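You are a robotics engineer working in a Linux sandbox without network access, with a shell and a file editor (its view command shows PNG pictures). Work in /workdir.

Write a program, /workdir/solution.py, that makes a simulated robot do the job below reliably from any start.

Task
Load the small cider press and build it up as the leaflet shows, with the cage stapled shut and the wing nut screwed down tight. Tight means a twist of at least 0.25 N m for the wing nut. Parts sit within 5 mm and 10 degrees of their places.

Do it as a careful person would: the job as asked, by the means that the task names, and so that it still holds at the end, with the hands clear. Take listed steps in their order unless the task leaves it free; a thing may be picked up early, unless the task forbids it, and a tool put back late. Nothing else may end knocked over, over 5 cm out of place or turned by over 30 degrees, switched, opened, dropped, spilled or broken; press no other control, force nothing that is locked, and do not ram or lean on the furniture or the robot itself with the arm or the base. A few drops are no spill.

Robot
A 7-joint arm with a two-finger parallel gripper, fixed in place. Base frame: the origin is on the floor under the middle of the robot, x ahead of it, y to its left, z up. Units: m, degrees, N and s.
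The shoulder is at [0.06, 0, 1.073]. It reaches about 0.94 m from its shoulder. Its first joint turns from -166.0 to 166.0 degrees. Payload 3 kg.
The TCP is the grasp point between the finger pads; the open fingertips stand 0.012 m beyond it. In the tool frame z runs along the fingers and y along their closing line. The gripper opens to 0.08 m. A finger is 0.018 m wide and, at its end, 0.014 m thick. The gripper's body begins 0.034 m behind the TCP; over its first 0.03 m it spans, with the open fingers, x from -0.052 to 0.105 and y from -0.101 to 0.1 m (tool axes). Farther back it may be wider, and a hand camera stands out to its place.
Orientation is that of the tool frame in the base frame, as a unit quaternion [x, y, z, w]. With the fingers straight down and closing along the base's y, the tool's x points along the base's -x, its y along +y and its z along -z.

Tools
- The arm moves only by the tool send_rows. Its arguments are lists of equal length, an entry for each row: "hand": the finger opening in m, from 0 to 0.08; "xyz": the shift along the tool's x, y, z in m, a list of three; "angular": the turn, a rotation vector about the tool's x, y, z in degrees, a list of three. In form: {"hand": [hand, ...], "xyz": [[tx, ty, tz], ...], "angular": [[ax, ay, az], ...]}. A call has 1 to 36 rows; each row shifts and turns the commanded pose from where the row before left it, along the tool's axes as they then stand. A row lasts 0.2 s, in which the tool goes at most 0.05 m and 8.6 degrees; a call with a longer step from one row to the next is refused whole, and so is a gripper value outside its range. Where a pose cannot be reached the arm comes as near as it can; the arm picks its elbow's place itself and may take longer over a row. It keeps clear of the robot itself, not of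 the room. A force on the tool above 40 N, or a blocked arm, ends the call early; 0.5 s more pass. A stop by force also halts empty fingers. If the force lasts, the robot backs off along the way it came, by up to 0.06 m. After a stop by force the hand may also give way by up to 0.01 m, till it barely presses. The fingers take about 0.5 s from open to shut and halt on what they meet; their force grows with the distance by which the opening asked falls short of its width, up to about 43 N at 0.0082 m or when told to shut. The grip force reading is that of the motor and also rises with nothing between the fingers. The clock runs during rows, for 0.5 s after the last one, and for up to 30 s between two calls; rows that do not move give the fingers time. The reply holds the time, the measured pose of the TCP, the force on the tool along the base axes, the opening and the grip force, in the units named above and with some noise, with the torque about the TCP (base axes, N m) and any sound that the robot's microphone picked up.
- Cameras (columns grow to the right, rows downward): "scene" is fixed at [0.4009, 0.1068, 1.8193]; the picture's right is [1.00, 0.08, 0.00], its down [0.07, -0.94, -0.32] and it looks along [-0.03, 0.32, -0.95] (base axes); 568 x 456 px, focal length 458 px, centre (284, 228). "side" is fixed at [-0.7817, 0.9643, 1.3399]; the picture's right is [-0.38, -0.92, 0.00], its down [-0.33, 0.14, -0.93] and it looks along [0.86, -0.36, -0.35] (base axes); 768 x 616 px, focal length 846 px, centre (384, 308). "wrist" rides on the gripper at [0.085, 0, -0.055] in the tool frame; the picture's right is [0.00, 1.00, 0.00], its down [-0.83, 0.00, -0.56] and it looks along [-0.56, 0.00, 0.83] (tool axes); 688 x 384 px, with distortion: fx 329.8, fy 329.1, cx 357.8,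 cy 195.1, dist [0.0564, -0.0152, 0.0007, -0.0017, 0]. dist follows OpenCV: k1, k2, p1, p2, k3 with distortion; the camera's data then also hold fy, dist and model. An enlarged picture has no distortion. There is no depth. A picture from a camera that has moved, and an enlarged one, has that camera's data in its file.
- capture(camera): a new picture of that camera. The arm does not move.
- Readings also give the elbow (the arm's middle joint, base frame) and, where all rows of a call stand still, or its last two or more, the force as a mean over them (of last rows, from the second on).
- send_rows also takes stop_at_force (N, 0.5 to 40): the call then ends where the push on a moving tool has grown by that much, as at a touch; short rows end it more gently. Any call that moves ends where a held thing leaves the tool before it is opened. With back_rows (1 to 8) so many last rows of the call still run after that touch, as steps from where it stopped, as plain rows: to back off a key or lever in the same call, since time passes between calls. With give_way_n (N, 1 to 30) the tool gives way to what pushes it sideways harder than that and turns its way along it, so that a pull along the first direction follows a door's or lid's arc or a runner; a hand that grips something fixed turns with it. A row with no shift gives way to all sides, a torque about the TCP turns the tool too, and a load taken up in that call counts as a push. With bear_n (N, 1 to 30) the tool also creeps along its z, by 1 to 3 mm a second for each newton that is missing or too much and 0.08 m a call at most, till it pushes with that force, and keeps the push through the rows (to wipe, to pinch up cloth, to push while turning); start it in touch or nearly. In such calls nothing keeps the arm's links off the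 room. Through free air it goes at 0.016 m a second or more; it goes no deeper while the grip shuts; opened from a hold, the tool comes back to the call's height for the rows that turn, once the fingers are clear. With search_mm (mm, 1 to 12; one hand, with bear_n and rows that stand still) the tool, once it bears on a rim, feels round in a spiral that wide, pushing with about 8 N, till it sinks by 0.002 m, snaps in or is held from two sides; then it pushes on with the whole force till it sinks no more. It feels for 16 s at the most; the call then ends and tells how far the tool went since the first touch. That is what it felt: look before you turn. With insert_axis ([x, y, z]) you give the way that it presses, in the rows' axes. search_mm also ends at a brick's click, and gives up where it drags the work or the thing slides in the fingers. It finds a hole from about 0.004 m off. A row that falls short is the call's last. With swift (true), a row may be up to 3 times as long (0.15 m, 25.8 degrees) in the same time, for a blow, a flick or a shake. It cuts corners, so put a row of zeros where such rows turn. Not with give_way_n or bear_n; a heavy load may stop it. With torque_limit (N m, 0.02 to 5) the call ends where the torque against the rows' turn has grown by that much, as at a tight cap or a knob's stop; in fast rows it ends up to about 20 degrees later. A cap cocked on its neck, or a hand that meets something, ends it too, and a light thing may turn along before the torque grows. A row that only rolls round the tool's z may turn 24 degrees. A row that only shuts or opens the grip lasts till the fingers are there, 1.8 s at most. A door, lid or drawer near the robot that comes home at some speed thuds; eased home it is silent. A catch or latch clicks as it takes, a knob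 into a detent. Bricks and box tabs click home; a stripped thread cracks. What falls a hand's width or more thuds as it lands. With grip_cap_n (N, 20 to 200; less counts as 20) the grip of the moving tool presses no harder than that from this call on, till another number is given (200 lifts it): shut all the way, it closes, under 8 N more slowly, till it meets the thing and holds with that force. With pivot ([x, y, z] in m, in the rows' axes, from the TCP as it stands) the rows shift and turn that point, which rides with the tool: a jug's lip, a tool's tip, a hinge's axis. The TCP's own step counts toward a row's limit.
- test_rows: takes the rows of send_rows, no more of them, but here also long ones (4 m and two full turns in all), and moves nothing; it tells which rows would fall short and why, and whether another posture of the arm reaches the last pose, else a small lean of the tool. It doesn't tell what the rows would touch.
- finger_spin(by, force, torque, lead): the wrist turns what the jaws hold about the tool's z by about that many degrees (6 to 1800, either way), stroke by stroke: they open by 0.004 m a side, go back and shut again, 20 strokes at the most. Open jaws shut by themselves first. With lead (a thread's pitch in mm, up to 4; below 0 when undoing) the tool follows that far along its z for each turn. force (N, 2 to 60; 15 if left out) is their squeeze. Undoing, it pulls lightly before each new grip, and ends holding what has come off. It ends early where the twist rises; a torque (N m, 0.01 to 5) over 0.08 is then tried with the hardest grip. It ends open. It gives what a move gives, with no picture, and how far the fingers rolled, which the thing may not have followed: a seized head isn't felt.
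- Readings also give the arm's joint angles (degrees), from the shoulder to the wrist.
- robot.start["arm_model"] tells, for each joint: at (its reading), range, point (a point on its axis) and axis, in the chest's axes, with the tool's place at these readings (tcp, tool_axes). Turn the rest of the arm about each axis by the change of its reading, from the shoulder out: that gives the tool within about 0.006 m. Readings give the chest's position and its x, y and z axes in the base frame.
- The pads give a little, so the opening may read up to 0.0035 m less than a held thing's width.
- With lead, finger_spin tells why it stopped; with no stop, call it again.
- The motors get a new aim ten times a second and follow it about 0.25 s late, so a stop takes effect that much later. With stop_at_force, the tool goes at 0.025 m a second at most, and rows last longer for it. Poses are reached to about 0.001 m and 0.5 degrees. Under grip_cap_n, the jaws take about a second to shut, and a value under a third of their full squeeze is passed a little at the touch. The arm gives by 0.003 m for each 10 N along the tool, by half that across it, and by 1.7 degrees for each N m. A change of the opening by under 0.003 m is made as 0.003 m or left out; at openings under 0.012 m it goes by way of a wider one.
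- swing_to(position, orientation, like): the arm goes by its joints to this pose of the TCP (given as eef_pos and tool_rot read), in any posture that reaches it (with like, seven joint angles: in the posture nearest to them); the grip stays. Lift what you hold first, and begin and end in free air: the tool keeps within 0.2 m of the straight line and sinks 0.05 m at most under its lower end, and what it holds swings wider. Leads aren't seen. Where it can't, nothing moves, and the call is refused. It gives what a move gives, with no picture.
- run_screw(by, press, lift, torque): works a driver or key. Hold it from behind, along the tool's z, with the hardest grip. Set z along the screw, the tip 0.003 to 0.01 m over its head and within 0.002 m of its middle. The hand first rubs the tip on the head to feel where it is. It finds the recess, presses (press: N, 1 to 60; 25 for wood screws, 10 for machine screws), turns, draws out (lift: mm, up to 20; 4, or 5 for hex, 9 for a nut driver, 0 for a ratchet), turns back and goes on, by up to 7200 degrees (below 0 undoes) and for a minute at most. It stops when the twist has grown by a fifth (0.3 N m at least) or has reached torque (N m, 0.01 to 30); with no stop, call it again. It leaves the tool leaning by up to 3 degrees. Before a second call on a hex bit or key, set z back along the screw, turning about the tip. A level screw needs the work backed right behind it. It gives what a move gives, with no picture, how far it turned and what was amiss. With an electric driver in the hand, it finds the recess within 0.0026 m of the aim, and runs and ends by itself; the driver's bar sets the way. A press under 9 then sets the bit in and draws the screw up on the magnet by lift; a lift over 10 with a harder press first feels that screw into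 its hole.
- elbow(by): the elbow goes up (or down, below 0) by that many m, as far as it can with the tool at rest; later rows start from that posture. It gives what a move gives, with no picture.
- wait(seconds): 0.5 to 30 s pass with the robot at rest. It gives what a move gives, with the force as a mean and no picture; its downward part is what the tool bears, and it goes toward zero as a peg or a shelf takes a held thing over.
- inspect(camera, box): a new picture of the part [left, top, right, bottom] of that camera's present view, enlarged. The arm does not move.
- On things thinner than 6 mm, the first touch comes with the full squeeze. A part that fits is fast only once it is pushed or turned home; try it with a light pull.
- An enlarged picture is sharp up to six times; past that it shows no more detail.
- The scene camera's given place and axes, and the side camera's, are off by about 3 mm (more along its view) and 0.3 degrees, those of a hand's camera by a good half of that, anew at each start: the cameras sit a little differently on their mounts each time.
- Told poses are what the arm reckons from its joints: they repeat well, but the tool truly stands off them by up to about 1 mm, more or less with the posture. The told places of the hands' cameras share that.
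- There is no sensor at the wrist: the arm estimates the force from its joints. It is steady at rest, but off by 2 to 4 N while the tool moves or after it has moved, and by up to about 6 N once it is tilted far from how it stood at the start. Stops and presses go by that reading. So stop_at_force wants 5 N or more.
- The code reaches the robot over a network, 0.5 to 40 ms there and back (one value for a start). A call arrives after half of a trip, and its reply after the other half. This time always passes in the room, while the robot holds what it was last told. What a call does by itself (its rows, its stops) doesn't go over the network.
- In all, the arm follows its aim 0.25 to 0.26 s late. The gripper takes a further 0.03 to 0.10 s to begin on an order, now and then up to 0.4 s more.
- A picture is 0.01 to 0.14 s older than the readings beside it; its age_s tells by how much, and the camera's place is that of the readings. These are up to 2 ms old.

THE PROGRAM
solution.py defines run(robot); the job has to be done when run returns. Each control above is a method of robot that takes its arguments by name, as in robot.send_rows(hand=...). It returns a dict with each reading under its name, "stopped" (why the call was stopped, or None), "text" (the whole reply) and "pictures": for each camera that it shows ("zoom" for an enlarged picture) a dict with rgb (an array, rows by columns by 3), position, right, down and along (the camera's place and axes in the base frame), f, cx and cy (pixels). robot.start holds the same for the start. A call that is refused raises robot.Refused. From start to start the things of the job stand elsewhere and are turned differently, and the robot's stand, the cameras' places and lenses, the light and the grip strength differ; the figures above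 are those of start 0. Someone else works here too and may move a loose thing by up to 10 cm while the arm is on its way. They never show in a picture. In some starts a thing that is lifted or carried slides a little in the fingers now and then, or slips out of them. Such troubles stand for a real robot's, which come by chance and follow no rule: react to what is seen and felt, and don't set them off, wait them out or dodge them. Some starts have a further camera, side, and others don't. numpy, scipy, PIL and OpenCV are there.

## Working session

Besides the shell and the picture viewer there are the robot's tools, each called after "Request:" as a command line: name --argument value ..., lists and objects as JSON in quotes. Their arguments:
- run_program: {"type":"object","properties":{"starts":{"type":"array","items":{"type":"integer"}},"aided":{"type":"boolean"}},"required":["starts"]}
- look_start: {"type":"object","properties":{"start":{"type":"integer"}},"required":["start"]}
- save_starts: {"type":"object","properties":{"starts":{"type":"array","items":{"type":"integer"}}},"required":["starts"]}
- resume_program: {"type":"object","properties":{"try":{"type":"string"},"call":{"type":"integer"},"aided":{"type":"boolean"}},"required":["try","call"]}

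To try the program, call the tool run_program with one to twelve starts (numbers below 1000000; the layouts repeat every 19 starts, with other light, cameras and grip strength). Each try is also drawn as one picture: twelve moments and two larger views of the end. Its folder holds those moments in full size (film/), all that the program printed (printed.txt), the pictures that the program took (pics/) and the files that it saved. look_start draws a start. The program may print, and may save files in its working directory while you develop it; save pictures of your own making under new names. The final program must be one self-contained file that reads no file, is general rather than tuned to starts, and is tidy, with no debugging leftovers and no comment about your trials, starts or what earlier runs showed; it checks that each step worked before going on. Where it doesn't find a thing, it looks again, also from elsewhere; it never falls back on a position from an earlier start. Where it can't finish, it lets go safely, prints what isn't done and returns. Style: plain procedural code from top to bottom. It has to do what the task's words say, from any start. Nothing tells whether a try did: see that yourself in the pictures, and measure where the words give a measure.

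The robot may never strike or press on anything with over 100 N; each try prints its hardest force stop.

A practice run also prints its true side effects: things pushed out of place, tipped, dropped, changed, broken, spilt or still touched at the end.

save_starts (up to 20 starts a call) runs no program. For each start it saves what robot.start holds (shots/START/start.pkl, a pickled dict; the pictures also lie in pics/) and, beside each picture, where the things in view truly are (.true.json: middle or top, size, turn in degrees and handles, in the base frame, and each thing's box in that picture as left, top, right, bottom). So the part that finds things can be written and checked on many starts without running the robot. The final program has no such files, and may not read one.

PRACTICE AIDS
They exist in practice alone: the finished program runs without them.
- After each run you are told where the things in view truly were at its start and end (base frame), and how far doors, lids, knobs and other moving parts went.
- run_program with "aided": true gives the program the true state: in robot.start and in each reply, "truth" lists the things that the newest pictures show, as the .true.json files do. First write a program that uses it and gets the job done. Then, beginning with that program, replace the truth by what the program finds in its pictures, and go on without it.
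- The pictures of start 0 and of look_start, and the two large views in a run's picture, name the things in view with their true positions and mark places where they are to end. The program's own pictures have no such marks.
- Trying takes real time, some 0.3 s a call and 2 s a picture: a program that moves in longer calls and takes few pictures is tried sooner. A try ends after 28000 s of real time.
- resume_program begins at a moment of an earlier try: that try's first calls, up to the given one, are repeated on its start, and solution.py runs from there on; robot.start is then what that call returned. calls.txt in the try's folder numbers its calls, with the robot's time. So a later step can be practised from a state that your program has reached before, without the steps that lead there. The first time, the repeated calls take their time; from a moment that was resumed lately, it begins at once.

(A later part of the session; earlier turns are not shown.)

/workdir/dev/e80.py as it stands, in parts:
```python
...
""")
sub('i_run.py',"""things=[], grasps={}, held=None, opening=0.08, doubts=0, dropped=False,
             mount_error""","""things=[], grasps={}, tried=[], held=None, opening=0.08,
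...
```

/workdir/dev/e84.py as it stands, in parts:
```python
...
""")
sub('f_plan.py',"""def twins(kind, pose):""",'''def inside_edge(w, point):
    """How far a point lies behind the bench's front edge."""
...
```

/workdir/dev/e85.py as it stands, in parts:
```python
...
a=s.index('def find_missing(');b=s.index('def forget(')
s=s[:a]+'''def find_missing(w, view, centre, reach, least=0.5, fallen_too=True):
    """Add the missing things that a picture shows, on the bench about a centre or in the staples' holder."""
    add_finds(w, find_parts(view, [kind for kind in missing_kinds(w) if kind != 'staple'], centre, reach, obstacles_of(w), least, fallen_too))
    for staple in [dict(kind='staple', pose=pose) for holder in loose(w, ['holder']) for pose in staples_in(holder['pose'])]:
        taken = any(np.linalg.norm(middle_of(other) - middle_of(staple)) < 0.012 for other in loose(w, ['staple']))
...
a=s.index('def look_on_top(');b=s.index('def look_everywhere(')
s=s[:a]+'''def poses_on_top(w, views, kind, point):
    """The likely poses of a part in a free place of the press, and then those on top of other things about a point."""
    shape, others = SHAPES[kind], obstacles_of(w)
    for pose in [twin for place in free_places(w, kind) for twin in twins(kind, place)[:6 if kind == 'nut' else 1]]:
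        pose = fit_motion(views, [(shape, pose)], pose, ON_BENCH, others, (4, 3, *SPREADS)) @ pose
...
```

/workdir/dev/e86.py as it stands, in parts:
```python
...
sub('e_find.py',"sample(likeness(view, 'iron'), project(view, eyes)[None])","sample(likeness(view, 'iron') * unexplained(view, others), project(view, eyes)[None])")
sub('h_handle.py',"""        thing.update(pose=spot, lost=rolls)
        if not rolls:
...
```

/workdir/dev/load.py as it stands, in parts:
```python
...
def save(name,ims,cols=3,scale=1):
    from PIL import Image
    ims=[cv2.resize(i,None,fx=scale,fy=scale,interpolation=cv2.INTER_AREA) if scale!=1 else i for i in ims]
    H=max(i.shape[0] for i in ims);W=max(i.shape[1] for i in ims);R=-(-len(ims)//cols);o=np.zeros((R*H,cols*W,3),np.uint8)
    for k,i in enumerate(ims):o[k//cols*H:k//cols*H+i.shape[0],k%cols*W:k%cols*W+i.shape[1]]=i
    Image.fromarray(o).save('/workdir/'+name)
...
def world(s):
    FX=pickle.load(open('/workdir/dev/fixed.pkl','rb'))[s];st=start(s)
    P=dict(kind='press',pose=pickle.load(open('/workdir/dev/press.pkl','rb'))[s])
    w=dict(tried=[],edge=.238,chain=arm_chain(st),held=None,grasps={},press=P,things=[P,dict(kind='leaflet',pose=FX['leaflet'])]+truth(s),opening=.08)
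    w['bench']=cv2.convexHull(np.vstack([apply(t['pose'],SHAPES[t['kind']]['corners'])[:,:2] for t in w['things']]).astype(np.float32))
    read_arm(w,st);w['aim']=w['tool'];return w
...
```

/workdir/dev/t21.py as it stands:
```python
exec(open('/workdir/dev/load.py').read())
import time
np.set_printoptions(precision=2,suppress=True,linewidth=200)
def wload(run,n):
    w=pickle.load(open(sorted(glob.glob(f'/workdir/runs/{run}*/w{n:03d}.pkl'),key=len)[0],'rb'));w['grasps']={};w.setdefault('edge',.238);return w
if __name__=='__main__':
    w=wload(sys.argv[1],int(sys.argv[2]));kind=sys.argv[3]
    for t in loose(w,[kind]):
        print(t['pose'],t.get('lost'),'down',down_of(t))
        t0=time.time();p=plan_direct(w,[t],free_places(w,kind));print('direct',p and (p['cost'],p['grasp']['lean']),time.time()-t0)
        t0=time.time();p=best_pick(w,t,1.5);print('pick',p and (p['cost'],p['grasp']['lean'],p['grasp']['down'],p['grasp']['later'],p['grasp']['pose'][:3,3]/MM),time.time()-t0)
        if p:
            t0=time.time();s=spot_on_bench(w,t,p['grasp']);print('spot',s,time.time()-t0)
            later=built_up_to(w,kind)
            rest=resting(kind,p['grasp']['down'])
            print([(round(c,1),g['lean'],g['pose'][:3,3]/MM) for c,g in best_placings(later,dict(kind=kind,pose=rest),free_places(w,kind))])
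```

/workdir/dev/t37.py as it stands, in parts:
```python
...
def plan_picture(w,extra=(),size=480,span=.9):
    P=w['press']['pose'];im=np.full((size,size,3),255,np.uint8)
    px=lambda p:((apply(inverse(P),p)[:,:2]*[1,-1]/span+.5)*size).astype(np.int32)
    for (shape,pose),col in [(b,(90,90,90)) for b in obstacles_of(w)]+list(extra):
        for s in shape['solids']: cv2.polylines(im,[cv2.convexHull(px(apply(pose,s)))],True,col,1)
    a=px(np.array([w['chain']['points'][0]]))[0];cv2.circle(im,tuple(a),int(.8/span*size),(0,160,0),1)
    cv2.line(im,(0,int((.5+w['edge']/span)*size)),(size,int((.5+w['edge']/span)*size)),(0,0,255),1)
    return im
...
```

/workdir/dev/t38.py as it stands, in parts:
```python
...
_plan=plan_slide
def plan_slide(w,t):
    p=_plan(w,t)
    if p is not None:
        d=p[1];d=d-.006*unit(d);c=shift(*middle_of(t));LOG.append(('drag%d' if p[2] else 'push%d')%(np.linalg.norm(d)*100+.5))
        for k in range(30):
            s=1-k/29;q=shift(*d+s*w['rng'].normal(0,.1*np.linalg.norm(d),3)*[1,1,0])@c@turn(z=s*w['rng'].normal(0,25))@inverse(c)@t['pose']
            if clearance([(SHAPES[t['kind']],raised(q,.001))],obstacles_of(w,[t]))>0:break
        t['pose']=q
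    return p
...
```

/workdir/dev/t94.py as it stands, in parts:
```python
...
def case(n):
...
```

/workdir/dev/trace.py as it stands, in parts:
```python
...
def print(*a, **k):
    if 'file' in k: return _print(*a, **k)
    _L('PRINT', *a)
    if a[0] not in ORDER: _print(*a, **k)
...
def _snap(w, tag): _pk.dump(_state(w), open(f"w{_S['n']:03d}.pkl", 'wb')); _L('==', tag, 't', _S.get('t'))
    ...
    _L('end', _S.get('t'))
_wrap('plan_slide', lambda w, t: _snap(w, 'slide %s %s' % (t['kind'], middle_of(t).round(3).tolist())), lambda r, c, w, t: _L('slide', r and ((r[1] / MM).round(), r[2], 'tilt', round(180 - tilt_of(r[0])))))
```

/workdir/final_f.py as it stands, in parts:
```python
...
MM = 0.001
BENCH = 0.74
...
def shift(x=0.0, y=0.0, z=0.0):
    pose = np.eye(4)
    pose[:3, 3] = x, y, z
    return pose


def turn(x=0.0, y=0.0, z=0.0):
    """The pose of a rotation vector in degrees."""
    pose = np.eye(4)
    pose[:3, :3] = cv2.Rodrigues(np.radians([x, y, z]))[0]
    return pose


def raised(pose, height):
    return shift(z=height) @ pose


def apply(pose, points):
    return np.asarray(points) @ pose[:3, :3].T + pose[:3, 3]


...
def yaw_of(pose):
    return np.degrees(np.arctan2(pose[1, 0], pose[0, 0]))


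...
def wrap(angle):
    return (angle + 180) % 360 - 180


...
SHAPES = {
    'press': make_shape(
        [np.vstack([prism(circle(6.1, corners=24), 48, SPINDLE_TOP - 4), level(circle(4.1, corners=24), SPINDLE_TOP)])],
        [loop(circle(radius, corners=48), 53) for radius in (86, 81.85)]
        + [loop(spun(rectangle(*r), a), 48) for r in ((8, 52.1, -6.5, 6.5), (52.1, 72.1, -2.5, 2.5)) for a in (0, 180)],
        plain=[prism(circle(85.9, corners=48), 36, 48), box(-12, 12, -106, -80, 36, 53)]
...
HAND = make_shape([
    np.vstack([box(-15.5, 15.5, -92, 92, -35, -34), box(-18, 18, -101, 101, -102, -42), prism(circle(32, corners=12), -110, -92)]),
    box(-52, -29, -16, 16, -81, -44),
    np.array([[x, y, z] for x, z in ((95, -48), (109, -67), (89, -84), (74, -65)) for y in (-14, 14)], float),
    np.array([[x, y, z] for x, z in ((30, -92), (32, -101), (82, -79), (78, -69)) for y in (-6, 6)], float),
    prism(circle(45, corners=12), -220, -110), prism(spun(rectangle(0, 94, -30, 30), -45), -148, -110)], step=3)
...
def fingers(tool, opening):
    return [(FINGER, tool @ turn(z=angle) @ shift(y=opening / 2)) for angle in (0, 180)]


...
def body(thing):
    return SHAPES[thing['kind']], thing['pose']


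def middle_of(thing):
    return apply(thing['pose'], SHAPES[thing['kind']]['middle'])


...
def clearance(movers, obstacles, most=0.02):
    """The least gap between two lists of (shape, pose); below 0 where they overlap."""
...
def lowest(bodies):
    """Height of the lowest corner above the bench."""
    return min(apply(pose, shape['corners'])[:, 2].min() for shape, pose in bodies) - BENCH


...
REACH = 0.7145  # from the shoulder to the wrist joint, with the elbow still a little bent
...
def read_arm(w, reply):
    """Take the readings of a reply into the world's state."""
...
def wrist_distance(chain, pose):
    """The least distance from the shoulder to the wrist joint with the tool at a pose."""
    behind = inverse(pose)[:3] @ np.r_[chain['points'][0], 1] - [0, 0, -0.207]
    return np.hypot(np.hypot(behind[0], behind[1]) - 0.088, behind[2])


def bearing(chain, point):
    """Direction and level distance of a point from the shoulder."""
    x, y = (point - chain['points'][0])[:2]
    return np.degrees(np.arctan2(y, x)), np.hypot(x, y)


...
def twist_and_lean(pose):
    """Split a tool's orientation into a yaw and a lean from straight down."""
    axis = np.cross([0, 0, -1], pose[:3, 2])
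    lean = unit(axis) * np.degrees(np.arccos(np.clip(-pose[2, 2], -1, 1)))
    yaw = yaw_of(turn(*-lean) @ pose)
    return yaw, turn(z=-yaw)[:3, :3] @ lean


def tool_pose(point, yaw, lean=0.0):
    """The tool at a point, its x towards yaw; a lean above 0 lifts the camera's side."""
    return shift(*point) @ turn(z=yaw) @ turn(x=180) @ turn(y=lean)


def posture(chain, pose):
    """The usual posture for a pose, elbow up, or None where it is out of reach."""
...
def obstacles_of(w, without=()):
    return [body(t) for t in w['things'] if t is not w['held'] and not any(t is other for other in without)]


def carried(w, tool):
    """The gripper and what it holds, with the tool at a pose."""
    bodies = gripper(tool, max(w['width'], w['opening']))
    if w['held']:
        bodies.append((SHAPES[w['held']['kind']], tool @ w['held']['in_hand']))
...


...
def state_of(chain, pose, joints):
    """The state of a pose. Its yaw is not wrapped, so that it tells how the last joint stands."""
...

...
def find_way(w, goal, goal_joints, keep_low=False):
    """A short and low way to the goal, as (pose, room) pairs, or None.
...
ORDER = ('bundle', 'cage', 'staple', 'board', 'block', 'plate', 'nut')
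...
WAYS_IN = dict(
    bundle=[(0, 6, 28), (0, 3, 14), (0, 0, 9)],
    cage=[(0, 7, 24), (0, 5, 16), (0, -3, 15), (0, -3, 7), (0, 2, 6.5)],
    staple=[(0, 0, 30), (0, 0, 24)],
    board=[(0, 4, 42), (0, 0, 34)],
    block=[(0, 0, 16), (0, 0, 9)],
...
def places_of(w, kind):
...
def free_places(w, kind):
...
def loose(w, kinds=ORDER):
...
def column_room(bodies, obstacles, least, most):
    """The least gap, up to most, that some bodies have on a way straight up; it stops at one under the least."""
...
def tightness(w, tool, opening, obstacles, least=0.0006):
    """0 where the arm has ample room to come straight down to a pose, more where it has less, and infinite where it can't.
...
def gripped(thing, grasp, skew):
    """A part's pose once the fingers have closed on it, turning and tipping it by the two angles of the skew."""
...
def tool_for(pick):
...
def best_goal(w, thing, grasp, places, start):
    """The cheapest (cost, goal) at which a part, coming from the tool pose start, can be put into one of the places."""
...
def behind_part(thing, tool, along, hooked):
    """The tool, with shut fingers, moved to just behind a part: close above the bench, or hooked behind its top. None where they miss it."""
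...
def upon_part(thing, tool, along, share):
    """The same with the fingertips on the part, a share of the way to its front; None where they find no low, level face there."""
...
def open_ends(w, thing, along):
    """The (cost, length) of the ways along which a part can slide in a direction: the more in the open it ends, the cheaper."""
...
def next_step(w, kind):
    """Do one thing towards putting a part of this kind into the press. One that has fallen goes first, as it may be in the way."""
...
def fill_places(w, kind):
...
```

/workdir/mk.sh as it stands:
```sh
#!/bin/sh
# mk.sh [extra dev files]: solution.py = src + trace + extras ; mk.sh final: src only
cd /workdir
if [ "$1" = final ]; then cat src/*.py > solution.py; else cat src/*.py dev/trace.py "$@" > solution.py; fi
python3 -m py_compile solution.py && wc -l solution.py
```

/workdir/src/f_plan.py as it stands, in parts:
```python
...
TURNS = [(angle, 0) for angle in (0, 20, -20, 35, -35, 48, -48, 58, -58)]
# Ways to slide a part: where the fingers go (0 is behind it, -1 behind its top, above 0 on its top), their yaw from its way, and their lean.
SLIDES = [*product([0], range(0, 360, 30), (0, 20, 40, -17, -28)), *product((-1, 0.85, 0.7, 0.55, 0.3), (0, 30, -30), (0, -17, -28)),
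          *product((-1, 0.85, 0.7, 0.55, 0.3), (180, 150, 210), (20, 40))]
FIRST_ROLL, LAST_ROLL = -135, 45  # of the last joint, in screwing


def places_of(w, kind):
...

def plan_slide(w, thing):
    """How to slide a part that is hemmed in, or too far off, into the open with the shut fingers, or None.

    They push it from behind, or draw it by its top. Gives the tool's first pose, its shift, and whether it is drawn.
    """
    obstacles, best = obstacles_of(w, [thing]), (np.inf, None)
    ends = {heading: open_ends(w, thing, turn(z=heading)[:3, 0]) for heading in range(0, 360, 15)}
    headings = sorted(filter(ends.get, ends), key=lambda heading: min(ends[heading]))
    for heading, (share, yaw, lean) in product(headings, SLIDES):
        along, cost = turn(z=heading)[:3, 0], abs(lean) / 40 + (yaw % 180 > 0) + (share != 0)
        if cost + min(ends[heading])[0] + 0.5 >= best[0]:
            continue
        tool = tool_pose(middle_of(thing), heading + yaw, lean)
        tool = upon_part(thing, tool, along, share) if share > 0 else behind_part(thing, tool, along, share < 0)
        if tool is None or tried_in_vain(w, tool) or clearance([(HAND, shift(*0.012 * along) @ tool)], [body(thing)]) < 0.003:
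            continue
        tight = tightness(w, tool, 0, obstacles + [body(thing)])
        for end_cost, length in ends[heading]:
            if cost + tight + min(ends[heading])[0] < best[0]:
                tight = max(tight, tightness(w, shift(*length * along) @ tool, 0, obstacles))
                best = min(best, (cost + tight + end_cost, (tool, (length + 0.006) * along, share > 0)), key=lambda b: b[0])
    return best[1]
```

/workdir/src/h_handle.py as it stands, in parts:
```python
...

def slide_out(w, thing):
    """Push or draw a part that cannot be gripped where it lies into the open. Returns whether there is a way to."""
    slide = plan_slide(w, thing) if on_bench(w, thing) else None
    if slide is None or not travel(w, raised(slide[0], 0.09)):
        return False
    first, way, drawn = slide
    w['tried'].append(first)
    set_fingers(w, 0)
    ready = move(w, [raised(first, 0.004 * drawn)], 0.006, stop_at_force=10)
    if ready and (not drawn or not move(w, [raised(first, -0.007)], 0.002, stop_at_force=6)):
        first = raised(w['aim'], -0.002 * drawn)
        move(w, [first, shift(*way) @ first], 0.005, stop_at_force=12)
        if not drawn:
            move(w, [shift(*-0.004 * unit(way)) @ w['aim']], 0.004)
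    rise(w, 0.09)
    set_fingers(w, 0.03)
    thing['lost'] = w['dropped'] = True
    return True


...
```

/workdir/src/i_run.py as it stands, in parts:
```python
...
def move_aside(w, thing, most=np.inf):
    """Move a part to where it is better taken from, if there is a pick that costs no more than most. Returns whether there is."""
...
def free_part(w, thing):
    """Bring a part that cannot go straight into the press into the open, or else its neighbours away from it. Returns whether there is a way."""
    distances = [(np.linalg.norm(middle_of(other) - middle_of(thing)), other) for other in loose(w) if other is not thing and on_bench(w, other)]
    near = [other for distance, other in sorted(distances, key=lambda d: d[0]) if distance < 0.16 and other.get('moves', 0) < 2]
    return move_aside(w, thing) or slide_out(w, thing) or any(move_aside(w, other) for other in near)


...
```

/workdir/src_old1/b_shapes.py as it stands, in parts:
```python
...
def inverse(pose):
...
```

```bash
cd /workdir; export OMP_NUM_THREADS=1 OPENBLAS_NUM_THREADS=1; cat > dev/t95.py <<'E'
# collect every carry to the press of the 19 layouts (planner only)
_src=open('/workdir/dev/t38.py').read()
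exec(_src.split("if __name__=='__main__':\n    import os")[0])
import copy
_shift=shift_part
C=[]
def shift_part(w,p,spot=None):
    if spot is not None: return _shift(w,p,spot)
    t=p['thing'];kind=t['kind'];tool=tool_for(p);pl=free_places(w,kind)
    t['in_hand']=inverse(tool)@gripped(t,p['grasp'],p['skew']);w['held']=t;w['width']=p['grasp']['width'];w['opening']=0
    w['aim']=w['tool']=shift(*p['aside'])@raised(tool,.033);w['joints']=posture(w['chain'],w['aim'])
    goal=best_goal(w,t,p['grasp'],pl,state_of(w['chain'],w['aim'],w['joints']))[1]
    g=shift(*turn(z=yaw_of(goal))[:3,:3]@np.array(WAYS_IN[kind][0])*MM)@goal@p['grasp']['pose']
    C.append((copy.deepcopy({k:v for k,v in w.items() if k not in('grasps','rng','it')}),g))
    w['held']=None;t.update(pose=goal,placed=True)
def one(s):
    C.clear();w=world(s);w.update(doubts=3,dropped=False,it=None,rng=np.random.default_rng(0))
    for kind in ORDER:
        for _ in range(8):
            if not free_places(w,kind): break
            next_step(w,kind)
    return list(C)
if __name__=='__main__':
    R=Pool(2).map(one,range(19),1);pickle.dump(R,open('/workdir/dev/carries.pkl','wb'));print([len(r) for r in R])
E
time python3 dev/t95.py
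cat > dev/t96.py <<'E'
exec(open('/workdir/dev/t37.py').read().split("if __name__=='__main__':\n  ims")[0])
import os
from multiprocessing import Pool
exec(os.environ.get('PATCH',''))
R=pickle.load(open('/workdir/dev/carries.pkl','rb'))
def one(s):
    out=[]
    for w,g in R[s]:
        t0=time.time();j=posture(w['chain'],g);way=find_way(w,g,j,True) or find_way(w,g,j);dt=time.time()-t0
        if way is None: print(s,'none',w['held']['kind']);continue
        P=[w['aim']]+[p for p,_ in way];h=np.array([lowest(carried(w,p)[3:]) for p in P])/MM
        L=np.array([max(d/np.clip(2.2*r,.008,.028),a/8) for (d,a),(_,r) in zip(map(apart,P,P[1:]),way)])
        M=np.array([apply(p@w['held']['in_hand'],SHAPES[w['held']['kind']]['middle']) for p in P])
        r=np.array([bearing(w['chain'],m)[1] for m in M]);Q=apply(inverse(w['press']['pose']),M);mid=lambda a:(a[1:]+a[:-1])/2
        back=(mid(Q[:,1])>.06)&(mid(r)>.72)&(np.abs(mid(Q[:,0]))<.16)
        out.append((w['held']['kind'],L.sum(),L[back].sum(),L[mid(np.hypot(*Q[:,:2].T))<.09].sum(),(mid(h)*L).sum()/L.sum(),dt,Q))
    return out
if __name__=='__main__':
    O=Pool(2).map(one,range(19),1);ims=[]
    print('kind rows back over meanh time')
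    for k in ORDER: print(k,np.mean([o[1:6] for s in O for o in s if o[0]==k],0).round(1))
    print('all',np.mean([o[1:6] for s in O for o in s],0).round(2),'max time',max(o[5] for s in O for o in s))
    col=dict(bundle=(200,160,0),cage=(140,60,0),staple=(255,0,0),board=(0,150,0),block=(0,0,255),plate=(200,0,200),nut=(0,0,0))
    for s in range(15):
        im=plan_picture(world(s),size=300,span=.8)
        for o in O[s]: cv2.polylines(im,[((o[6][:,:2]*[1,-1]/.8+.5)*300).astype(np.int32)],False,col[o[0]],1,cv2.LINE_AA)
        ims.append(im)
    save('a.png',ims,5)
E
time python3 dev/t96.py
```

```text
[12, 12, 12, 12, 12, 12, 12, 12, 12, 12, 12, 12, 12, 12, 12, 12, 12, 12, 12]
kind rows back over meanh time
bundle [20.7  1.1  8.  88.4  0.4]
cage [23.6  1.4  8.9 99.4  1.6]
staple [ 18.4   0.6   0.6 103.1   0.4]
board [ 20.4   1.2   5.8 141.1   0.5]
block [ 20.4   0.4   7.3 144.    0.5]
plate [ 18.8   0.    4.7 144.    0.3]
nut [ 15.2   0.8   4.6 145.1   0.3]
all [ 20.08   0.86   5.89 120.09   0.63] max time 8.147209882736206
real	4m47.158s
user	9m4.784s
sys	0m0.333s

real	1m15.187s
user	2m24.255s
sys	0m0.375s
```

View /workdir/a.png

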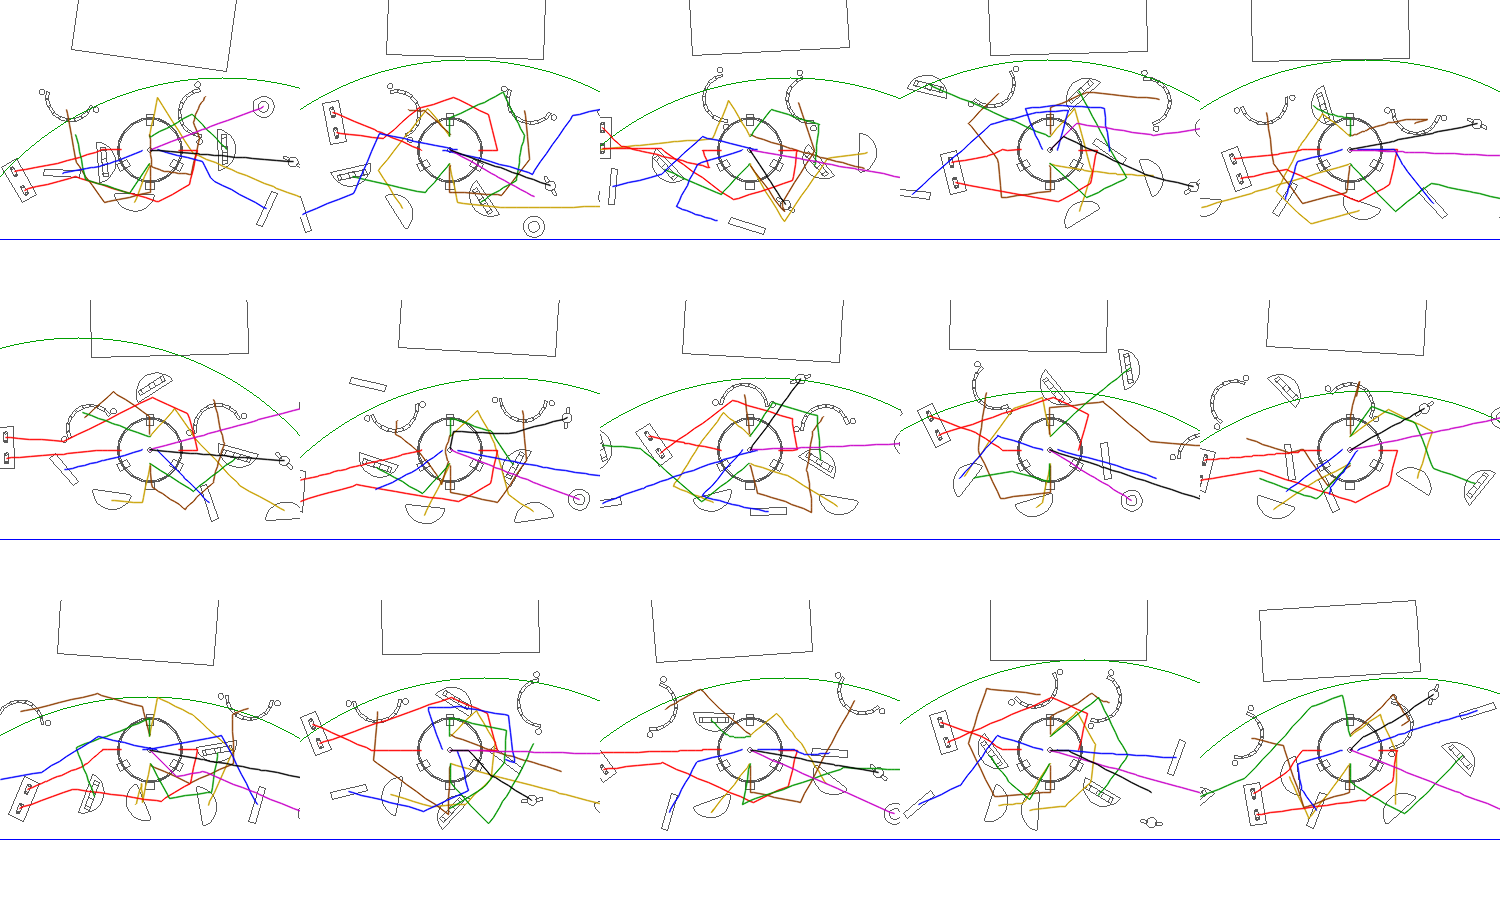

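```bash
cd /workdir; export OMP_NUM_THREADS=1 OPENBLAS_NUM_THREADS=1; cat > dev/t97.py <<'E'
# for the cases the planner fails on: which finer slides exist at all?
_s=open('/workdir/dev/t94.py').read()
exec(_s.split("if __name__=='__main__':\n    ns=")[0])
def allslides(w,thing):
    obstacles=obstacles_of(w,[thing]);out=[];why={}
    ends={h:open_ends(w,thing,turn(z=h)[:3,0]) for h in range(0,360,15)}
    hs=[h for h in ends if ends[h]]; b=bearing(w['chain'],middle_of(thing))[0]
    # tool orientations that the arm can take there at all
    O=[]
    for yaw,lean,side in product(range(0,360,15),(0,10,20,30,40,-10,-17,-23,-28,-35),SIDES):
        tool=tool_pose(middle_of(thing),b+yaw,lean)@turn(x=side)
        tool=raised(tool,0.02-lowest(fingers(tool,0)))
        if wrist_distance(w['chain'],tool)<REACH+.03 and column_room([(HAND,tool)],obstacles,-.02,0)>-.02: O.append((yaw,lean,side))
    for h,(yaw,lean,side),share in product(hs,O,(0,-1,.7,.3)):
        along=turn(z=h)[:3,0]
        if np.min(ends[h],0)[0]>min(min(e)[0] for e in ends.values() if e)+4: continue
        tool=tool_pose(middle_of(thing),b+yaw,lean)@turn(x=side)
        tool=upon_part(thing,tool,along,share) if share>0 else behind_part(thing,tool,along,share<0)
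        if tool is None or clearance([(HAND,shift(*0.012*along)@tool)],[body(thing)])<0.003: continue
        tt=tightness(w,tool,0,obstacles+[body(thing)])
        if np.isfinite(tt):
            L=0
            for _,l in ends[h]:
                if not np.isfinite(tightness(w,shift(*l*along)@tool,0,obstacles)): break
                L=l
            if L: out.append((round(tt,1),'h',round(wrap(h-b)),'yaw',yaw,'lean',lean,'side',side,'share',share,L))
    return sorted(out),[round(wrap(h-b)) for h in hs],len(O)
SIDES=eval(os.environ.get('SIDES','[0]'))
def one(n):
    if n==159:
        w=pickle.load(open('dev/w159.pkl','rb')); t=w['things'][-1]; L=loose(w,['leaflet'])[0]; L['pose']=L['pose']@shift(y=-.004)
    else: w,t,rng=case(n)
    t0=time.time();o,hs,no=allslides(w,t)
    print(n,t['kind'],'r %.2f'%bearing(w['chain'],middle_of(t))[1],len(hs),'headings',no,'orient',len(o),'slides %.0fs'%(time.time()-t0),*o[:3],flush=True)
if __name__=='__main__': Pool(2).map(one,list(map(int,sys.argv[1:])),1)
E
time timeout 560 python3 dev/t97.py 159 17 29 38 48 93 103 105 120 132 149 66
```

```text
159 staple r 0.83 14 headings 72 orient 2 slides 4s (np.float64(1.1), 'h', 143, 'yaw', 150, 'lean', -23, 'side', 0, 'share', -1, 0.04) (np.float64(1.2), 'h', 128, 'yaw', 150, 'lean', -23, 'side', 0, 'share', -1, 0.04)
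17 block r 0.79 13 headings 93 orient 0 slides 5s
38 staple r 0.82 18 headings 127 orient 0 slides 6s
29 nut r 0.80 17 headings 80 orient 0 slides 8s
93 nut r 0.83 23 headings 96 orient 0 slides 8s
48 cage r 0.81 5 headings 140 orient 0 slides 9s
105 staple r 0.86 24 headings 57 orient 0 slides 3s
103 board r 0.87 14 headings 49 orient 0 slides 5s
132 plate r 0.86 20 headings 65 orient 0 slides 6s
120 staple r 0.86 16 headings 55 orient 0 slides 10s
149 staple r 0.86 19 headings 57 orient 0 slides 4s
66 nut r 0.88 17 headings 34 orient 0 slides 3s
real	0m38.713s
user	1m12.003s
sys	0m0.218s
```

```bash
cd /workdir; export OMP_NUM_THREADS=1 OPENBLAS_NUM_THREADS=1; time SIDES='[-25,-12,12,25]' timeout 560 python3 dev/t97.py 159 17 29 38 48 93 103 105 120 132 149 66 | sed 's/np.float64//g'
```

```text
17 block r 0.79 13 headings 317 orient 0 slides 16s
159 staple r 0.83 14 headings 383 orient 4 slides 22s ((1.0), 'h', 128, 'yaw', 165, 'lean', -17, 'side', -12, 'share', -1, 0.04) ((1.0), 'h', 128, 'yaw', 195, 'lean', -17, 'side', 12, 'share', -1, 0.06) ((1.3), 'h', 128, 'yaw', 135, 'lean', -17, 'side', -12, 'share', -1, 0.04)
29 nut r 0.80 17 headings 286 orient 4 slides 23s ((1.7), 'h', 106, 'yaw', 0, 'lean', 0, 'side', -25, 'share', 0.3, 0.16) ((1.9), 'h', -104, 'yaw', 345, 'lean', 0, 'side', 25, 'share', 0.3, 0.16) ((2.0), 'h', -119, 'yaw', 345, 'lean', 0, 'side', 25, 'share', 0.3, 0.16)
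38 staple r 0.82 18 headings 446 orient 2 slides 21s ((1.8), 'h', -135, 'yaw', 120, 'lean', 20, 'side', -25, 'share', 0.3, 0.04) ((1.8), 'h', -120, 'yaw', 120, 'lean', 20, 'side', -25, 'share', 0.3, 0.16)
93 nut r 0.83 23 headings 382 orient 2 slides 27s ((2.4), 'h', 135, 'yaw', 345, 'lean', 20, 'side', -25, 'share', 0.3, 0.04) ((3.9), 'h', 120, 'yaw', 165, 'lean', -23, 'side', 25, 'share', 0.3, 0.16)
48 cage r 0.81 5 headings 455 orient 0 slides 34s
103 board r 0.87 14 headings 278 orient 3 slides 19s ((2.2), 'h', 160, 'yaw', 165, 'lean', -35, 'side', 25, 'share', 0.3, 0.06) ((2.3), 'h', 160, 'yaw', 150, 'lean', -35, 'side', 12, 'share', 0.3, 0.04) ((2.6), 'h', 160, 'yaw', 180, 'lean', -23, 'side', 25, 'share', 0.3, 0.06)
105 staple r 0.86 24 headings 322 orient 0 slides 19s
132 plate r 0.86 20 headings 326 orient 0 slides 23s
120 staple r 0.86 16 headings 302 orient 0 slides 37s
149 staple r 0.86 19 headings 326 orient 0 slides 14s
66 nut r 0.88 17 headings 214 orient 2 slides 12s ((2.3), 'h', 152, 'yaw', 180, 'lean', -35, 'side', 25, 'share', 0.3, 0.16) ((2.3), 'h', 167, 'yaw', 180, 'lean', -35, 'side', 25, 'share', 0.3, 0.12)
real	2m18.466s
user	4m18.702s
sys	0m0.257s
```

```bash
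cd /workdir; export OMP_NUM_THREADS=1 OPENBLAS_NUM_THREADS=1; diff -r src src_old15 && echo src==old15; python3 - <<'E'
import sys; sys.path.insert(0,'dev'); from ed import sub
sub('f_plan.py','''# Ways to slide a part: where the fingers go (0 is behind it, -1 behind its top, above 0 on its top), their yaw from its way, and their lean.
SLIDES = [*product([0], range(0, 360, 30), (0, 20, 40, -17, -28)), *product((-1, 0.85, 0.7, 0.55, 0.3), (0, 30, -30), (0, -17, -28)),
          *product((-1, 0.85, 0.7, 0.55, 0.3), (180, 150, 210), (20, 40))]
''','''# Ways to slide a part: where the fingers go (0 is behind it, -1 behind its top, above 0 on its top), their yaw from its way,
# their lean, and their tilt to the side.
SLIDES = [*product([0], range(0, 360, 30), (0, 20, 40, -17, -28), [0]), *product((-1, 0.85, 0.7, 0.55, 0.3), (0, 30, -30), (0, -17, -28), [0]),
          *product((-1, 0.85, 0.7, 0.55, 0.3), (180, 150, 210), (20, 40), [0])]
AWKWARD_SLIDES = list(product((-1, 0.3), range(0, 360, 15), (0, 10, 20, 30, -10, -17, -23, -35), (0, 12, -12, 25, -25)))
''')
sub('f_plan.py','def plan_slide(w, thing):','def plan_slide(w, thing, slides):')
sub('f_plan.py','''    for heading, (share, yaw, lean) in product(headings, SLIDES):
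        along, cost = turn(z=heading)[:3, 0], abs(lean) / 40 + (yaw % 180 > 0) + (share != 0)
        if cost + min(ends[heading])[0] + 0.5 >= best[0]:
            continue
        tool = tool_pose(middle_of(thing), heading + yaw, lean)
''','''    for heading, (share, yaw, lean, tilt) in product(headings, slides):
        along, cost = turn(z=heading)[:3, 0], abs(lean) / 40 + abs(tilt) / 25 + (yaw % 180 > 0) + (share != 0)
        tool = tool_pose(middle_of(thing), heading + yaw, lean) @ turn(x=tilt)
        if cost + min(ends[heading])[0] + 0.5 >= best[0] or wrist_distance(w['chain'], tool) > REACH + SHAPES[thing['kind']]['radius'] + 0.01:
            continue
''')
sub('h_handle.py','def slide_out(w, thing):','def slide_out(w, thing, slides):')
sub('h_handle.py','plan_slide(w, thing) if','plan_slide(w, thing, slides) if')
sub('i_run.py',"    return move_aside(w, thing) or slide_out(w, thing) or any(move_aside(w, other) for other in near)",
"    return (move_aside(w, thing) or slide_out(w, thing, SLIDES) or any(move_aside(w, other) for other in near)\n            or slide_out(w, thing, AWKWARD_SLIDES))")
E
sed -i 's/^def plan_slide(w,t):/def plan_slide(w,t,s):/; s/p=_plan(w,t)$/p=_plan(w,t,s)/; s/LOG.append((.drag%d. if p\[2\] else .push%d.)%/LOG.append(("A" if s is AWKWARD_SLIDES else "")+("drag%d" if p[2] else "push%d")%/' dev/t38.py
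sed -i "s/_wrap('plan_slide', lambda w, t: /_wrap('plan_slide', lambda w, t, s: /; s/lambda r, c, w, t: _L('slide', r and/lambda r, c, w, t, s: _L('slide', len(s), r and/" dev/trace.py
time timeout 570 python3 dev/t94.py 17 29 38 48 54 56 66 73 93 103 105 113
```

```text
src==old15
ok 7 of 12 steps [0 0 0 7] {'block': '1/1', 'bundle': '0/0', 'board': '1/1', 'plate': '0/1', 'nut': '3/3', 'staple': '2/5', 'cage': '0/1'}
{0.6: '0/0', 0.65: '0/0', 0.7: '0/0', 0.75: '2/2', 0.8: '2/3', 0.85: '3/5', 0.9: '0/2'}
ok   17 block [ 1. -0. -0.] at [-47. 127.] gap 69 r 0.79 Adrag16 mv in 29s
ok   29 nut [ 0.3  1.  -0. ] at [  7. 138.] gap 68 r 0.80 Adrag16 mv in 19s
ok   38 staple [ 1. -0. -0.] at [-22. 187.] gap 30 r 0.82 Adrag16 mv in 25s
FAIL 48 cage [ 0. -1. -0.] at [ 86. 147.] gap 5 r 0.81 ERR 32s
FAIL 54 staple [ 0.  1. -0.] at [-151.  207.] gap 22 r 0.89 ERR 17s
FAIL 56 staple [ 1. -0. -0.] at [173. 239.] gap 3 r 0.90 ERR 6s
ok   66 nut [ 0. -0.  1.] at [-154.  217.] gap 25 r 0.88 Adrag10 mv in 17s
FAIL 73 plate [ 0. -0. -1.] at [124. 239.] gap 3 r 0.90 ERR 12s
ok   93 nut [ 0. -0.  1.] at [-15. 176.] gap 41 r 0.83 Adrag16 mv in 49s
ok   103 board [ 0. -0. -1.] at [-76. 226.] gap 14 r 0.87 Adrag16 mv in 25s
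ok   105 staple [ 0. -0.  1.] at [-145.  191.] gap 44 r 0.86 Apush16 mv in 18s
FAIL 113 staple [ 1. -0. -0.] at [-128.  214.] gap 15 r 0.90 ERR 8s
real	2m10.108s
user	4m10.954s
sys	0m0.235s
```

```bash
cd /workdir; cat rs.py; cat dev/x_slip.py; cat dev/p_all.py; cat dev/x_rest.py
```

```text
#!/usr/bin/env python3
# rs.py RUN CALL [extra files]: build solution.py that goes on from runs/RUN*/wCALL.pkl
import sys,glob,pickle,base64,zlib,os
w=pickle.load(open(sorted(glob.glob(f'/workdir/runs/{sys.argv[1]}*/w{int(sys.argv[2]):03d}.pkl'),key=len)[0],'rb'))
w['lens']={k:dict(v,rgb=getattr(v['rgb'],'shape',v['rgb'])) for k,v in w['lens'].items()}
open('/tmp/state.py','w').write('_STATE = %r\n_S["n"] = %d\n'%(base64.b64encode(zlib.compress(pickle.dumps(w))),int(sys.argv[2])))
os.system('/workdir/mk.sh /tmp/state.py dev/resume.py '+' '.join(sys.argv[3:]))


# ---- development: let parts fall on the way, at a random row
_slip = dict(rng=None, armed=False)
_SLIP_P, _SLIP_KINDS = globals().get('SLIP_P', 0.5), globals().get('SLIP_KINDS', ORDER)
_travel0, _send0, _pick0 = travel, send, pick_up
def pick_up(w, pick):
    if _slip['rng'] is None: _slip['rng'] = np.random.default_rng(int(abs(w['mount_error']['wrist'][0, 3]) * 1e9))
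    ok = _pick0(w, pick); t = pick['thing']
    _slip['armed'] = ok and not t.get('tried') and t['kind'] in _SLIP_KINDS and _slip['rng'].random() < (0.1 if t.get('fell') else _SLIP_P)
    if ok: t['tried'] = True
    return ok
def travel(w, goal):
    _slip['in'] = True
    try: return _travel0(w, goal)
    finally: _slip['in'] = False
def send(w, poses, opening=None, **k):
    if not (_slip['armed'] and _slip.get('in') and w['held'] and len(poses) > 4): return _send0(w, poses, opening, **k)
    _slip['armed'] = False; n = int(_slip['rng'].integers(1, len(poses) - 1)); t = w['held']
    if not _send0(w, poses[:n], opening, **k): return False
    m = apply(w['tool'] @ t['in_hand'], SHAPES[t['kind']]['middle'])
    _L('LAB drop', t['kind'], 'row', n, 'of', len(poses), 'from press %.0f' % (np.linalg.norm((m - w['press']['pose'][:3, 3])[:2]) / MM), 'height %.0f' % (lowest(carried(w, w['tool'])[3:]) / MM))
    _send0(w, poses[n:n + 1] * 2, min(.08, w['width'] + .014)); _send0(w, [w['aim']], 0)
    w['stopped'] = 'the held thing left the tool' if w['width'] < .004 else None
    return not w['stopped'] and _send0(w, poses[n + 1:], opening, **k)
def screw_down(w, nut):
    nut['placed'] = True; _L('LAB nut on spindle')

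SLIP_P = 0.45


# ---- drop lab: topple parts on purpose and let the program right them
import os as _o
def _topple(w, kind, aim):
    aim = unit(np.array(aim, float)); h, a = np.linspace(-1, 1, 2000), 2.39996 * np.arange(2000)
    downs = np.c_[np.sqrt(1 - h ** 2)[:, None] * np.c_[np.cos(a), np.sin(a)], h]
    good = np.vstack([aim, downs]); gentle = kind == 'bundle'
    if gentle: good = downs[(downs @ downs[comes_to_rest(kind, downs) @ aim < 0.95].T).max(1) < np.cos(0.15)]
    options = []
    for thing in loose(w, [kind]):
        if fallen(thing): continue
        for g in grasps_of(w, thing):
            d = [(apply(f, s['corners']) @ good.T).max(0) for s, f in [(SHAPES[kind], np.eye(4))] + gripper(g['pose'], min(.08, g["width"] + .012))]
            falls = np.max([d[0], d[1] + .01, d[2] + .003, d[3] + .003], axis=0) - d[0]; leans = np.degrees(np.arccos(good @ g['pose'][:3, 2]))
            c = np.where((leans < 85) & (falls < .07), falls / (.01 if gentle else .03) + (leans / (60 if gentle else 80)) ** 2 + (2 if gentle else 6) * np.linalg.norm(good - aim, axis=1), np.inf); i = c.argmin()
            if np.isfinite(c[i]): options.append((c[i] + g['cost'] / 2, thing, g, raised(resting(kind, good[i]), falls[i])))
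    for c, thing, g, rel in sorted(options, key=lambda o: o[0])[:120:2]:
        pick = pick_option(w, thing, g)
        if not pick or pick['cost'] > 6: continue
        obs = obstacles_of(w, [thing]); best = (np.inf, None)
        for p in shifts_within(0.5, 0.03) + w['press']['pose'][:3, 3]:
            if 0.45 < bearing(w['chain'], p)[1] < 0.72 and cv2.pointPolygonTest(w['bench'], p[:2], True) > 0.01 and clearance([(SHAPES['plate'], shift(*p))], obs, .07) >= .055:
                for yaw in range(0, 360, 30):
                    spot = shift(*p) @ turn(z=yaw) @ rel; cc = np.linalg.norm(p - middle_of(thing)) * 2
                    if cc < best[0]: best = min(best, (cc + max(tightness(w, spot @ g['pose'] @ shift(z=-b), g["width"] + .012, obs) for b in (0, .06)), spot), key=lambda b: b[0])
                if best[0] < 1.2: break
        if best[1] is None: continue
        if not pick_up(w, pick): return _topple(w, kind, aim) if not thing.get('lost') else None
        if not travel(w, raised(best[1], .02) @ inverse(thing['in_hand'])): _L('LAB no travel'); stand_clear(w); return None
        move(w, [best[1] @ inverse(thing['in_hand'])], .005, stop_at_force=8); let_go(w, True); thing.update(pose=best[1], lost=True); w['dropped'] = True
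        return middle_of(thing)


# ---- lab: stand a staple on the bench and turn the nut on to its wings, then let the program go on
def _lay(w, thing, down):
    kind = thing['kind']; rel = raised(resting(kind, down), .012 * (0 < down[2] < .9 and abs(down_of(thing)[0]) > .15))
    options = [(abs(180 - tilt_of(rel @ g['pose'])) / 60 + g['cost'] / 2, i, g) for i, g in enumerate(grasps_of(w, thing))
               if bench_room(raised(rel, BENCH) @ g['pose'], g['width'] + .008) > -.0005 and tilt_of(rel @ g['pose']) > 100]
    for c, _, g in sorted(options):
        pick = pick_option(w, thing, g)
        if not pick or pick['cost'] > 7: continue
        obs = obstacles_of(w, [thing]); best = (np.inf, None)
        for p in shifts_within(0.4, 0.03) + w['press']['pose'][:3, 3]:
            if 0.48 < bearing(w['chain'], p)[1] < 0.68 and cv2.pointPolygonTest(w['bench'], p[:2], True) > 0.01 and clearance([(SHAPES['plate'], shift(*p))], obs, .09) >= .07:
                for yaw in range(0, 360, 30):
                    spot = shift(*p) @ turn(z=yaw) @ rel; cc = np.linalg.norm(p - middle_of(thing)) * 2
                    if cc < best[0]: best = min(best, (cc + tightness(w, raised(spot, .001) @ g['pose'], g["width"] + .008, obs), spot), key=lambda b: b[0])
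                if best[0] < 1.2: break
        if best[1] is None: continue
        if not pick_up(w, pick) or not lower(w, lambda: best[1], [(0, 0, 22), (0, 0, 6)], False):
            if holding(w): stand_clear(w)
            return print('LAB could not lay', kind)
        let_go(w); thing.update(pose=best[1], lost=True); w['dropped'] = True; look_round(w)
        t = min(loose(w, [kind]), key=lambda t: np.linalg.norm(middle_of(t) - best[1][:3, 3]))
        print('LAB laid', kind, down, 'seen as', down_of(t).round(2), 'off by', round(np.linalg.norm(middle_of(t) - apply(best[1], SHAPES[kind]['middle'])) / MM))
        return t
    print('LAB no way', kind, down)
_next0, _done = next_step, set()
def next_step(w, kind):
    if kind in ('staple', 'nut') and kind not in _done:
        _done.add(kind); t = loose(w, [kind])[0]
        if kind == 'staple': _lay(w, t, UPRIGHT)
        else:
            if _topple(w, 'nut', (0, 1, 0)) is not None:
                look_round(w); t = loose(w, ['nut'])[0]; print('LAB toppled', down_of(t).round(2))
                for _ in range(3):
                    if t and down_of(t)[2] < .9:
                        t = _lay(w, t, (0, 0, 1) if down_of(t)[2] > .5 else (0, .68 * np.sign(down_of(t)[1]), .73))
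        return
    _next0(w, kind)
def screw_down(w, nut):
    nut['placed'] = True; print('LAB nut on spindle')
```

```bash
cd /workdir; cat dev/resume.py; cat > dev/x_survey.py <<'E'


def build(w): _snap(w, 'survey only')
E
./mk.sh dev/x_survey.py
```

```text
# ---- development: go on from a saved state
def _resume(robot):
    import base64, zlib
    w = _pk.loads(zlib.decompress(base64.b64decode(_STATE))); w.update(robot=robot, grasps={}, doubts=0, dropped=True); w.setdefault('edge', .238)
    for lens in w['lens'].values(): lens['rgb'] = np.zeros(lens['rgb'], np.uint8)
    try: RESUME_AT(w)
    except RuntimeError as trouble: print('Not done:', trouble)
    stand_clear(w)
RESUME_AT = lambda w: build(w)
_run = _resume
2425 solution.py
```

Request:
run_program --starts '[159]'

```text
start 159: the program ran to its end; ended at 43 s after 31 calls; force stops 0; side effects: none; picture: runs/096_start159/film.png
truly, at the start (base frame, m): pulp bundle middle [0.293, 0.429, 0.771], turned 150.0 degrees; cage half middle [0.554, 0.575, 0.786], turned -47.0 degrees; cage staple middle [0.284, 0.623, 0.767], turned -10.0 degrees; half-moon board middle [0.189, 0.746, 0.758], turned -117.0 degrees; press block middle [0.082, 0.637, 0.75], turned -128.0 degrees; pulp bundle middle [0.519, 0.189, 0.771], turned 124.0 degrees; cage half middle [0.662, 0.386, 0.786], turned -37.0 degrees; cage staple middle [0.294, 0.678, 0.767], turned -10.0 degrees; half-moon board middle [0.574, 0.307, 0.758], turned -77.0 degrees; press block middle [0.378, 0.309, 0.75], turned 46.0 degrees; pressure plate middle [0.764, 0.18, 0.75], turned 123.0 degrees; wing nut middle [0.689, 0.498, 0.755], turned -24.0 degrees
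truly, at the end (base frame, m): pulp bundle middle [0.293, 0.429, 0.771], turned 150.0 degrees; cage half middle [0.554, 0.575, 0.786], turned -47.0 degrees; cage staple middle [0.284, 0.623, 0.767], turned -10.0 degrees; half-moon board middle [0.189, 0.746, 0.758], turned -117.0 degrees; press block middle [0.082, 0.637, 0.75], turned -128.0 degrees; pulp bundle middle [0.519, 0.189, 0.771], turned 124.0 degrees; cage half middle [0.662, 0.386, 0.786], turned -37.0 degrees; cage staple middle [0.294, 0.678, 0.767], turned -10.0 degrees; half-moon board middle [0.574, 0.307, 0.758], turned -77.0 degrees; press block middle [0.378, 0.309, 0.75], turned 46.0 degrees; pressure plate middle [0.764, 0.18, 0.75], turned 123.0 degrees; wing nut middle [0.689, 0.498, 0.755], turned -24.0 degrees; leaflet middle [0.72, 0.68, 0.873], turned -49.0 degrees; staple block middle [0.289, 0.651, 0.753], turned -10.0 degrees
The press is built up and the wing nut is tight.
```

```bash
cd /workdir; export OMP_NUM_THREADS=1 OPENBLAS_NUM_THREADS=1; cat > dev/t98.py <<'E'
__name__='x'
exec(open('/workdir/dev/t49.py').read())
import time
w=pickle.load(open(sorted(glob.glob('runs/096_start159/w*.pkl'))[-1],'rb')); w['grasps']={}
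w['things']=[t for t in w['things'] if t['kind'] not in ('bundle','cage','staple')]
for k in ('bundle','cage'): w['things']+=[dict(kind=k,pose=q,placed=True) for q in places_of(w,k)]
q=min(places_of(w,'staple'),key=lambda p:p[0,3]); print(q[:3,3]); w['things'].append(dict(kind='staple',pose=q,placed=True))
t=pickle.load(open('dev/w159.pkl','rb'))['things'][-1]; w['things'].append(t)
print('gap',clearance([body(t)],[body(loose(w,['leaflet'])[0])]))
for s in (SLIDES,AWKWARD_SLIDES):
    t0=time.time();p=plan_slide(w,t,s);print(p and (twist_and_lean(p[0]),p[1],p[2]),time.time()-t0)
t['lost']=True;t['pose']=shift(.55,.57,BENCH);w['grasps']={}
pickle.dump(w,open('runs/096_start159/w177.pkl','wb'))
E
python3 dev/t98.py; cat > dev/x_here.py <<'E'

def RESUME_AT(w):
    read_arm(w, w['robot'].send_rows(hand=[.03], xyz=[[0, 0, 0]], angular=[[0, 0, 0]])); w.update(aim=w['tool'], opening=.03)
    fill_places(w, 'staple'); print('LAB staples in')
E
./rs.py 096_start159 177 dev/x_here.py
```

```text
[0.40598422 0.51301827 0.86899947]
gap 0.012918988565312114
None 2.7892303466796875
((np.float64(-165.00000000000003), array([-2.16787178e-14,  2.30000000e+01,  0.00000000e+00])), array([-1.66000000e-01,  2.03291369e-17,  0.00000000e+00]), False) 10.996521949768066
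2440 solution.py
```

Request:
resume_program --try "095_start159" --call 177

```text
start 159: the program ran to its end; ended at 465 s after 95 calls; force stops 0; side effects: none; picture: runs/097_start159/film.png
truly, at the start (base frame, m): pulp bundle middle [0.293, 0.429, 0.771], turned 150.0 degrees; cage half middle [0.554, 0.575, 0.786], turned -47.0 degrees; cage staple middle [0.284, 0.623, 0.767], turned -10.0 degrees; half-moon board middle [0.189, 0.746, 0.758], turned -117.0 degrees; press block middle [0.082, 0.637, 0.75], turned -128.0 degrees; pulp bundle middle [0.519, 0.189, 0.771], turned 124.0 degrees; cage half middle [0.662, 0.386, 0.786], turned -37.0 degrees; cage staple middle [0.294, 0.678, 0.767], turned -10.0 degrees; half-moon board middle [0.574, 0.307, 0.758], turned -77.0 degrees; press block middle [0.378, 0.309, 0.75], turned 46.0 degrees; pressure plate middle [0.764, 0.18, 0.75], turned 123.0 degrees; wing nut middle [0.689, 0.498, 0.755], turned -24.0 degrees
truly, at the end (base frame, m): pulp bundle middle [0.481, 0.482, 0.815], turned -45.0 degrees; cage half middle [0.485, 0.483, 0.83], turned -45.0 degrees; cage staple middle [0.515, 0.405, 0.871], turned -45.0 degrees; half-moon board middle [0.189, 0.746, 0.758], turned -117.0 degrees; press block middle [0.082, 0.637, 0.75], turned -128.0 degrees; pulp bundle middle [0.439, 0.439, 0.815], turned 135.0 degrees; cage half middle [0.436, 0.434, 0.83], turned 135.0 degrees; cage staple middle [0.407, 0.512, 0.871], turned -45.0 degrees; half-moon board middle [0.574, 0.307, 0.758], turned -77.0 degrees; press block middle [0.378, 0.309, 0.75], turned 46.0 degrees; pressure plate middle [0.764, 0.18, 0.75], turned 123.0 degrees; wing nut middle [0.689, 0.498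, 0.755], turned -24.0 degrees; leaflet middle [0.72, 0.68, 0.873], turned -49.0 degrees; staple block middle [0.286, 0.651, 0.753], turned -8.0 degrees
LAB staples in
```

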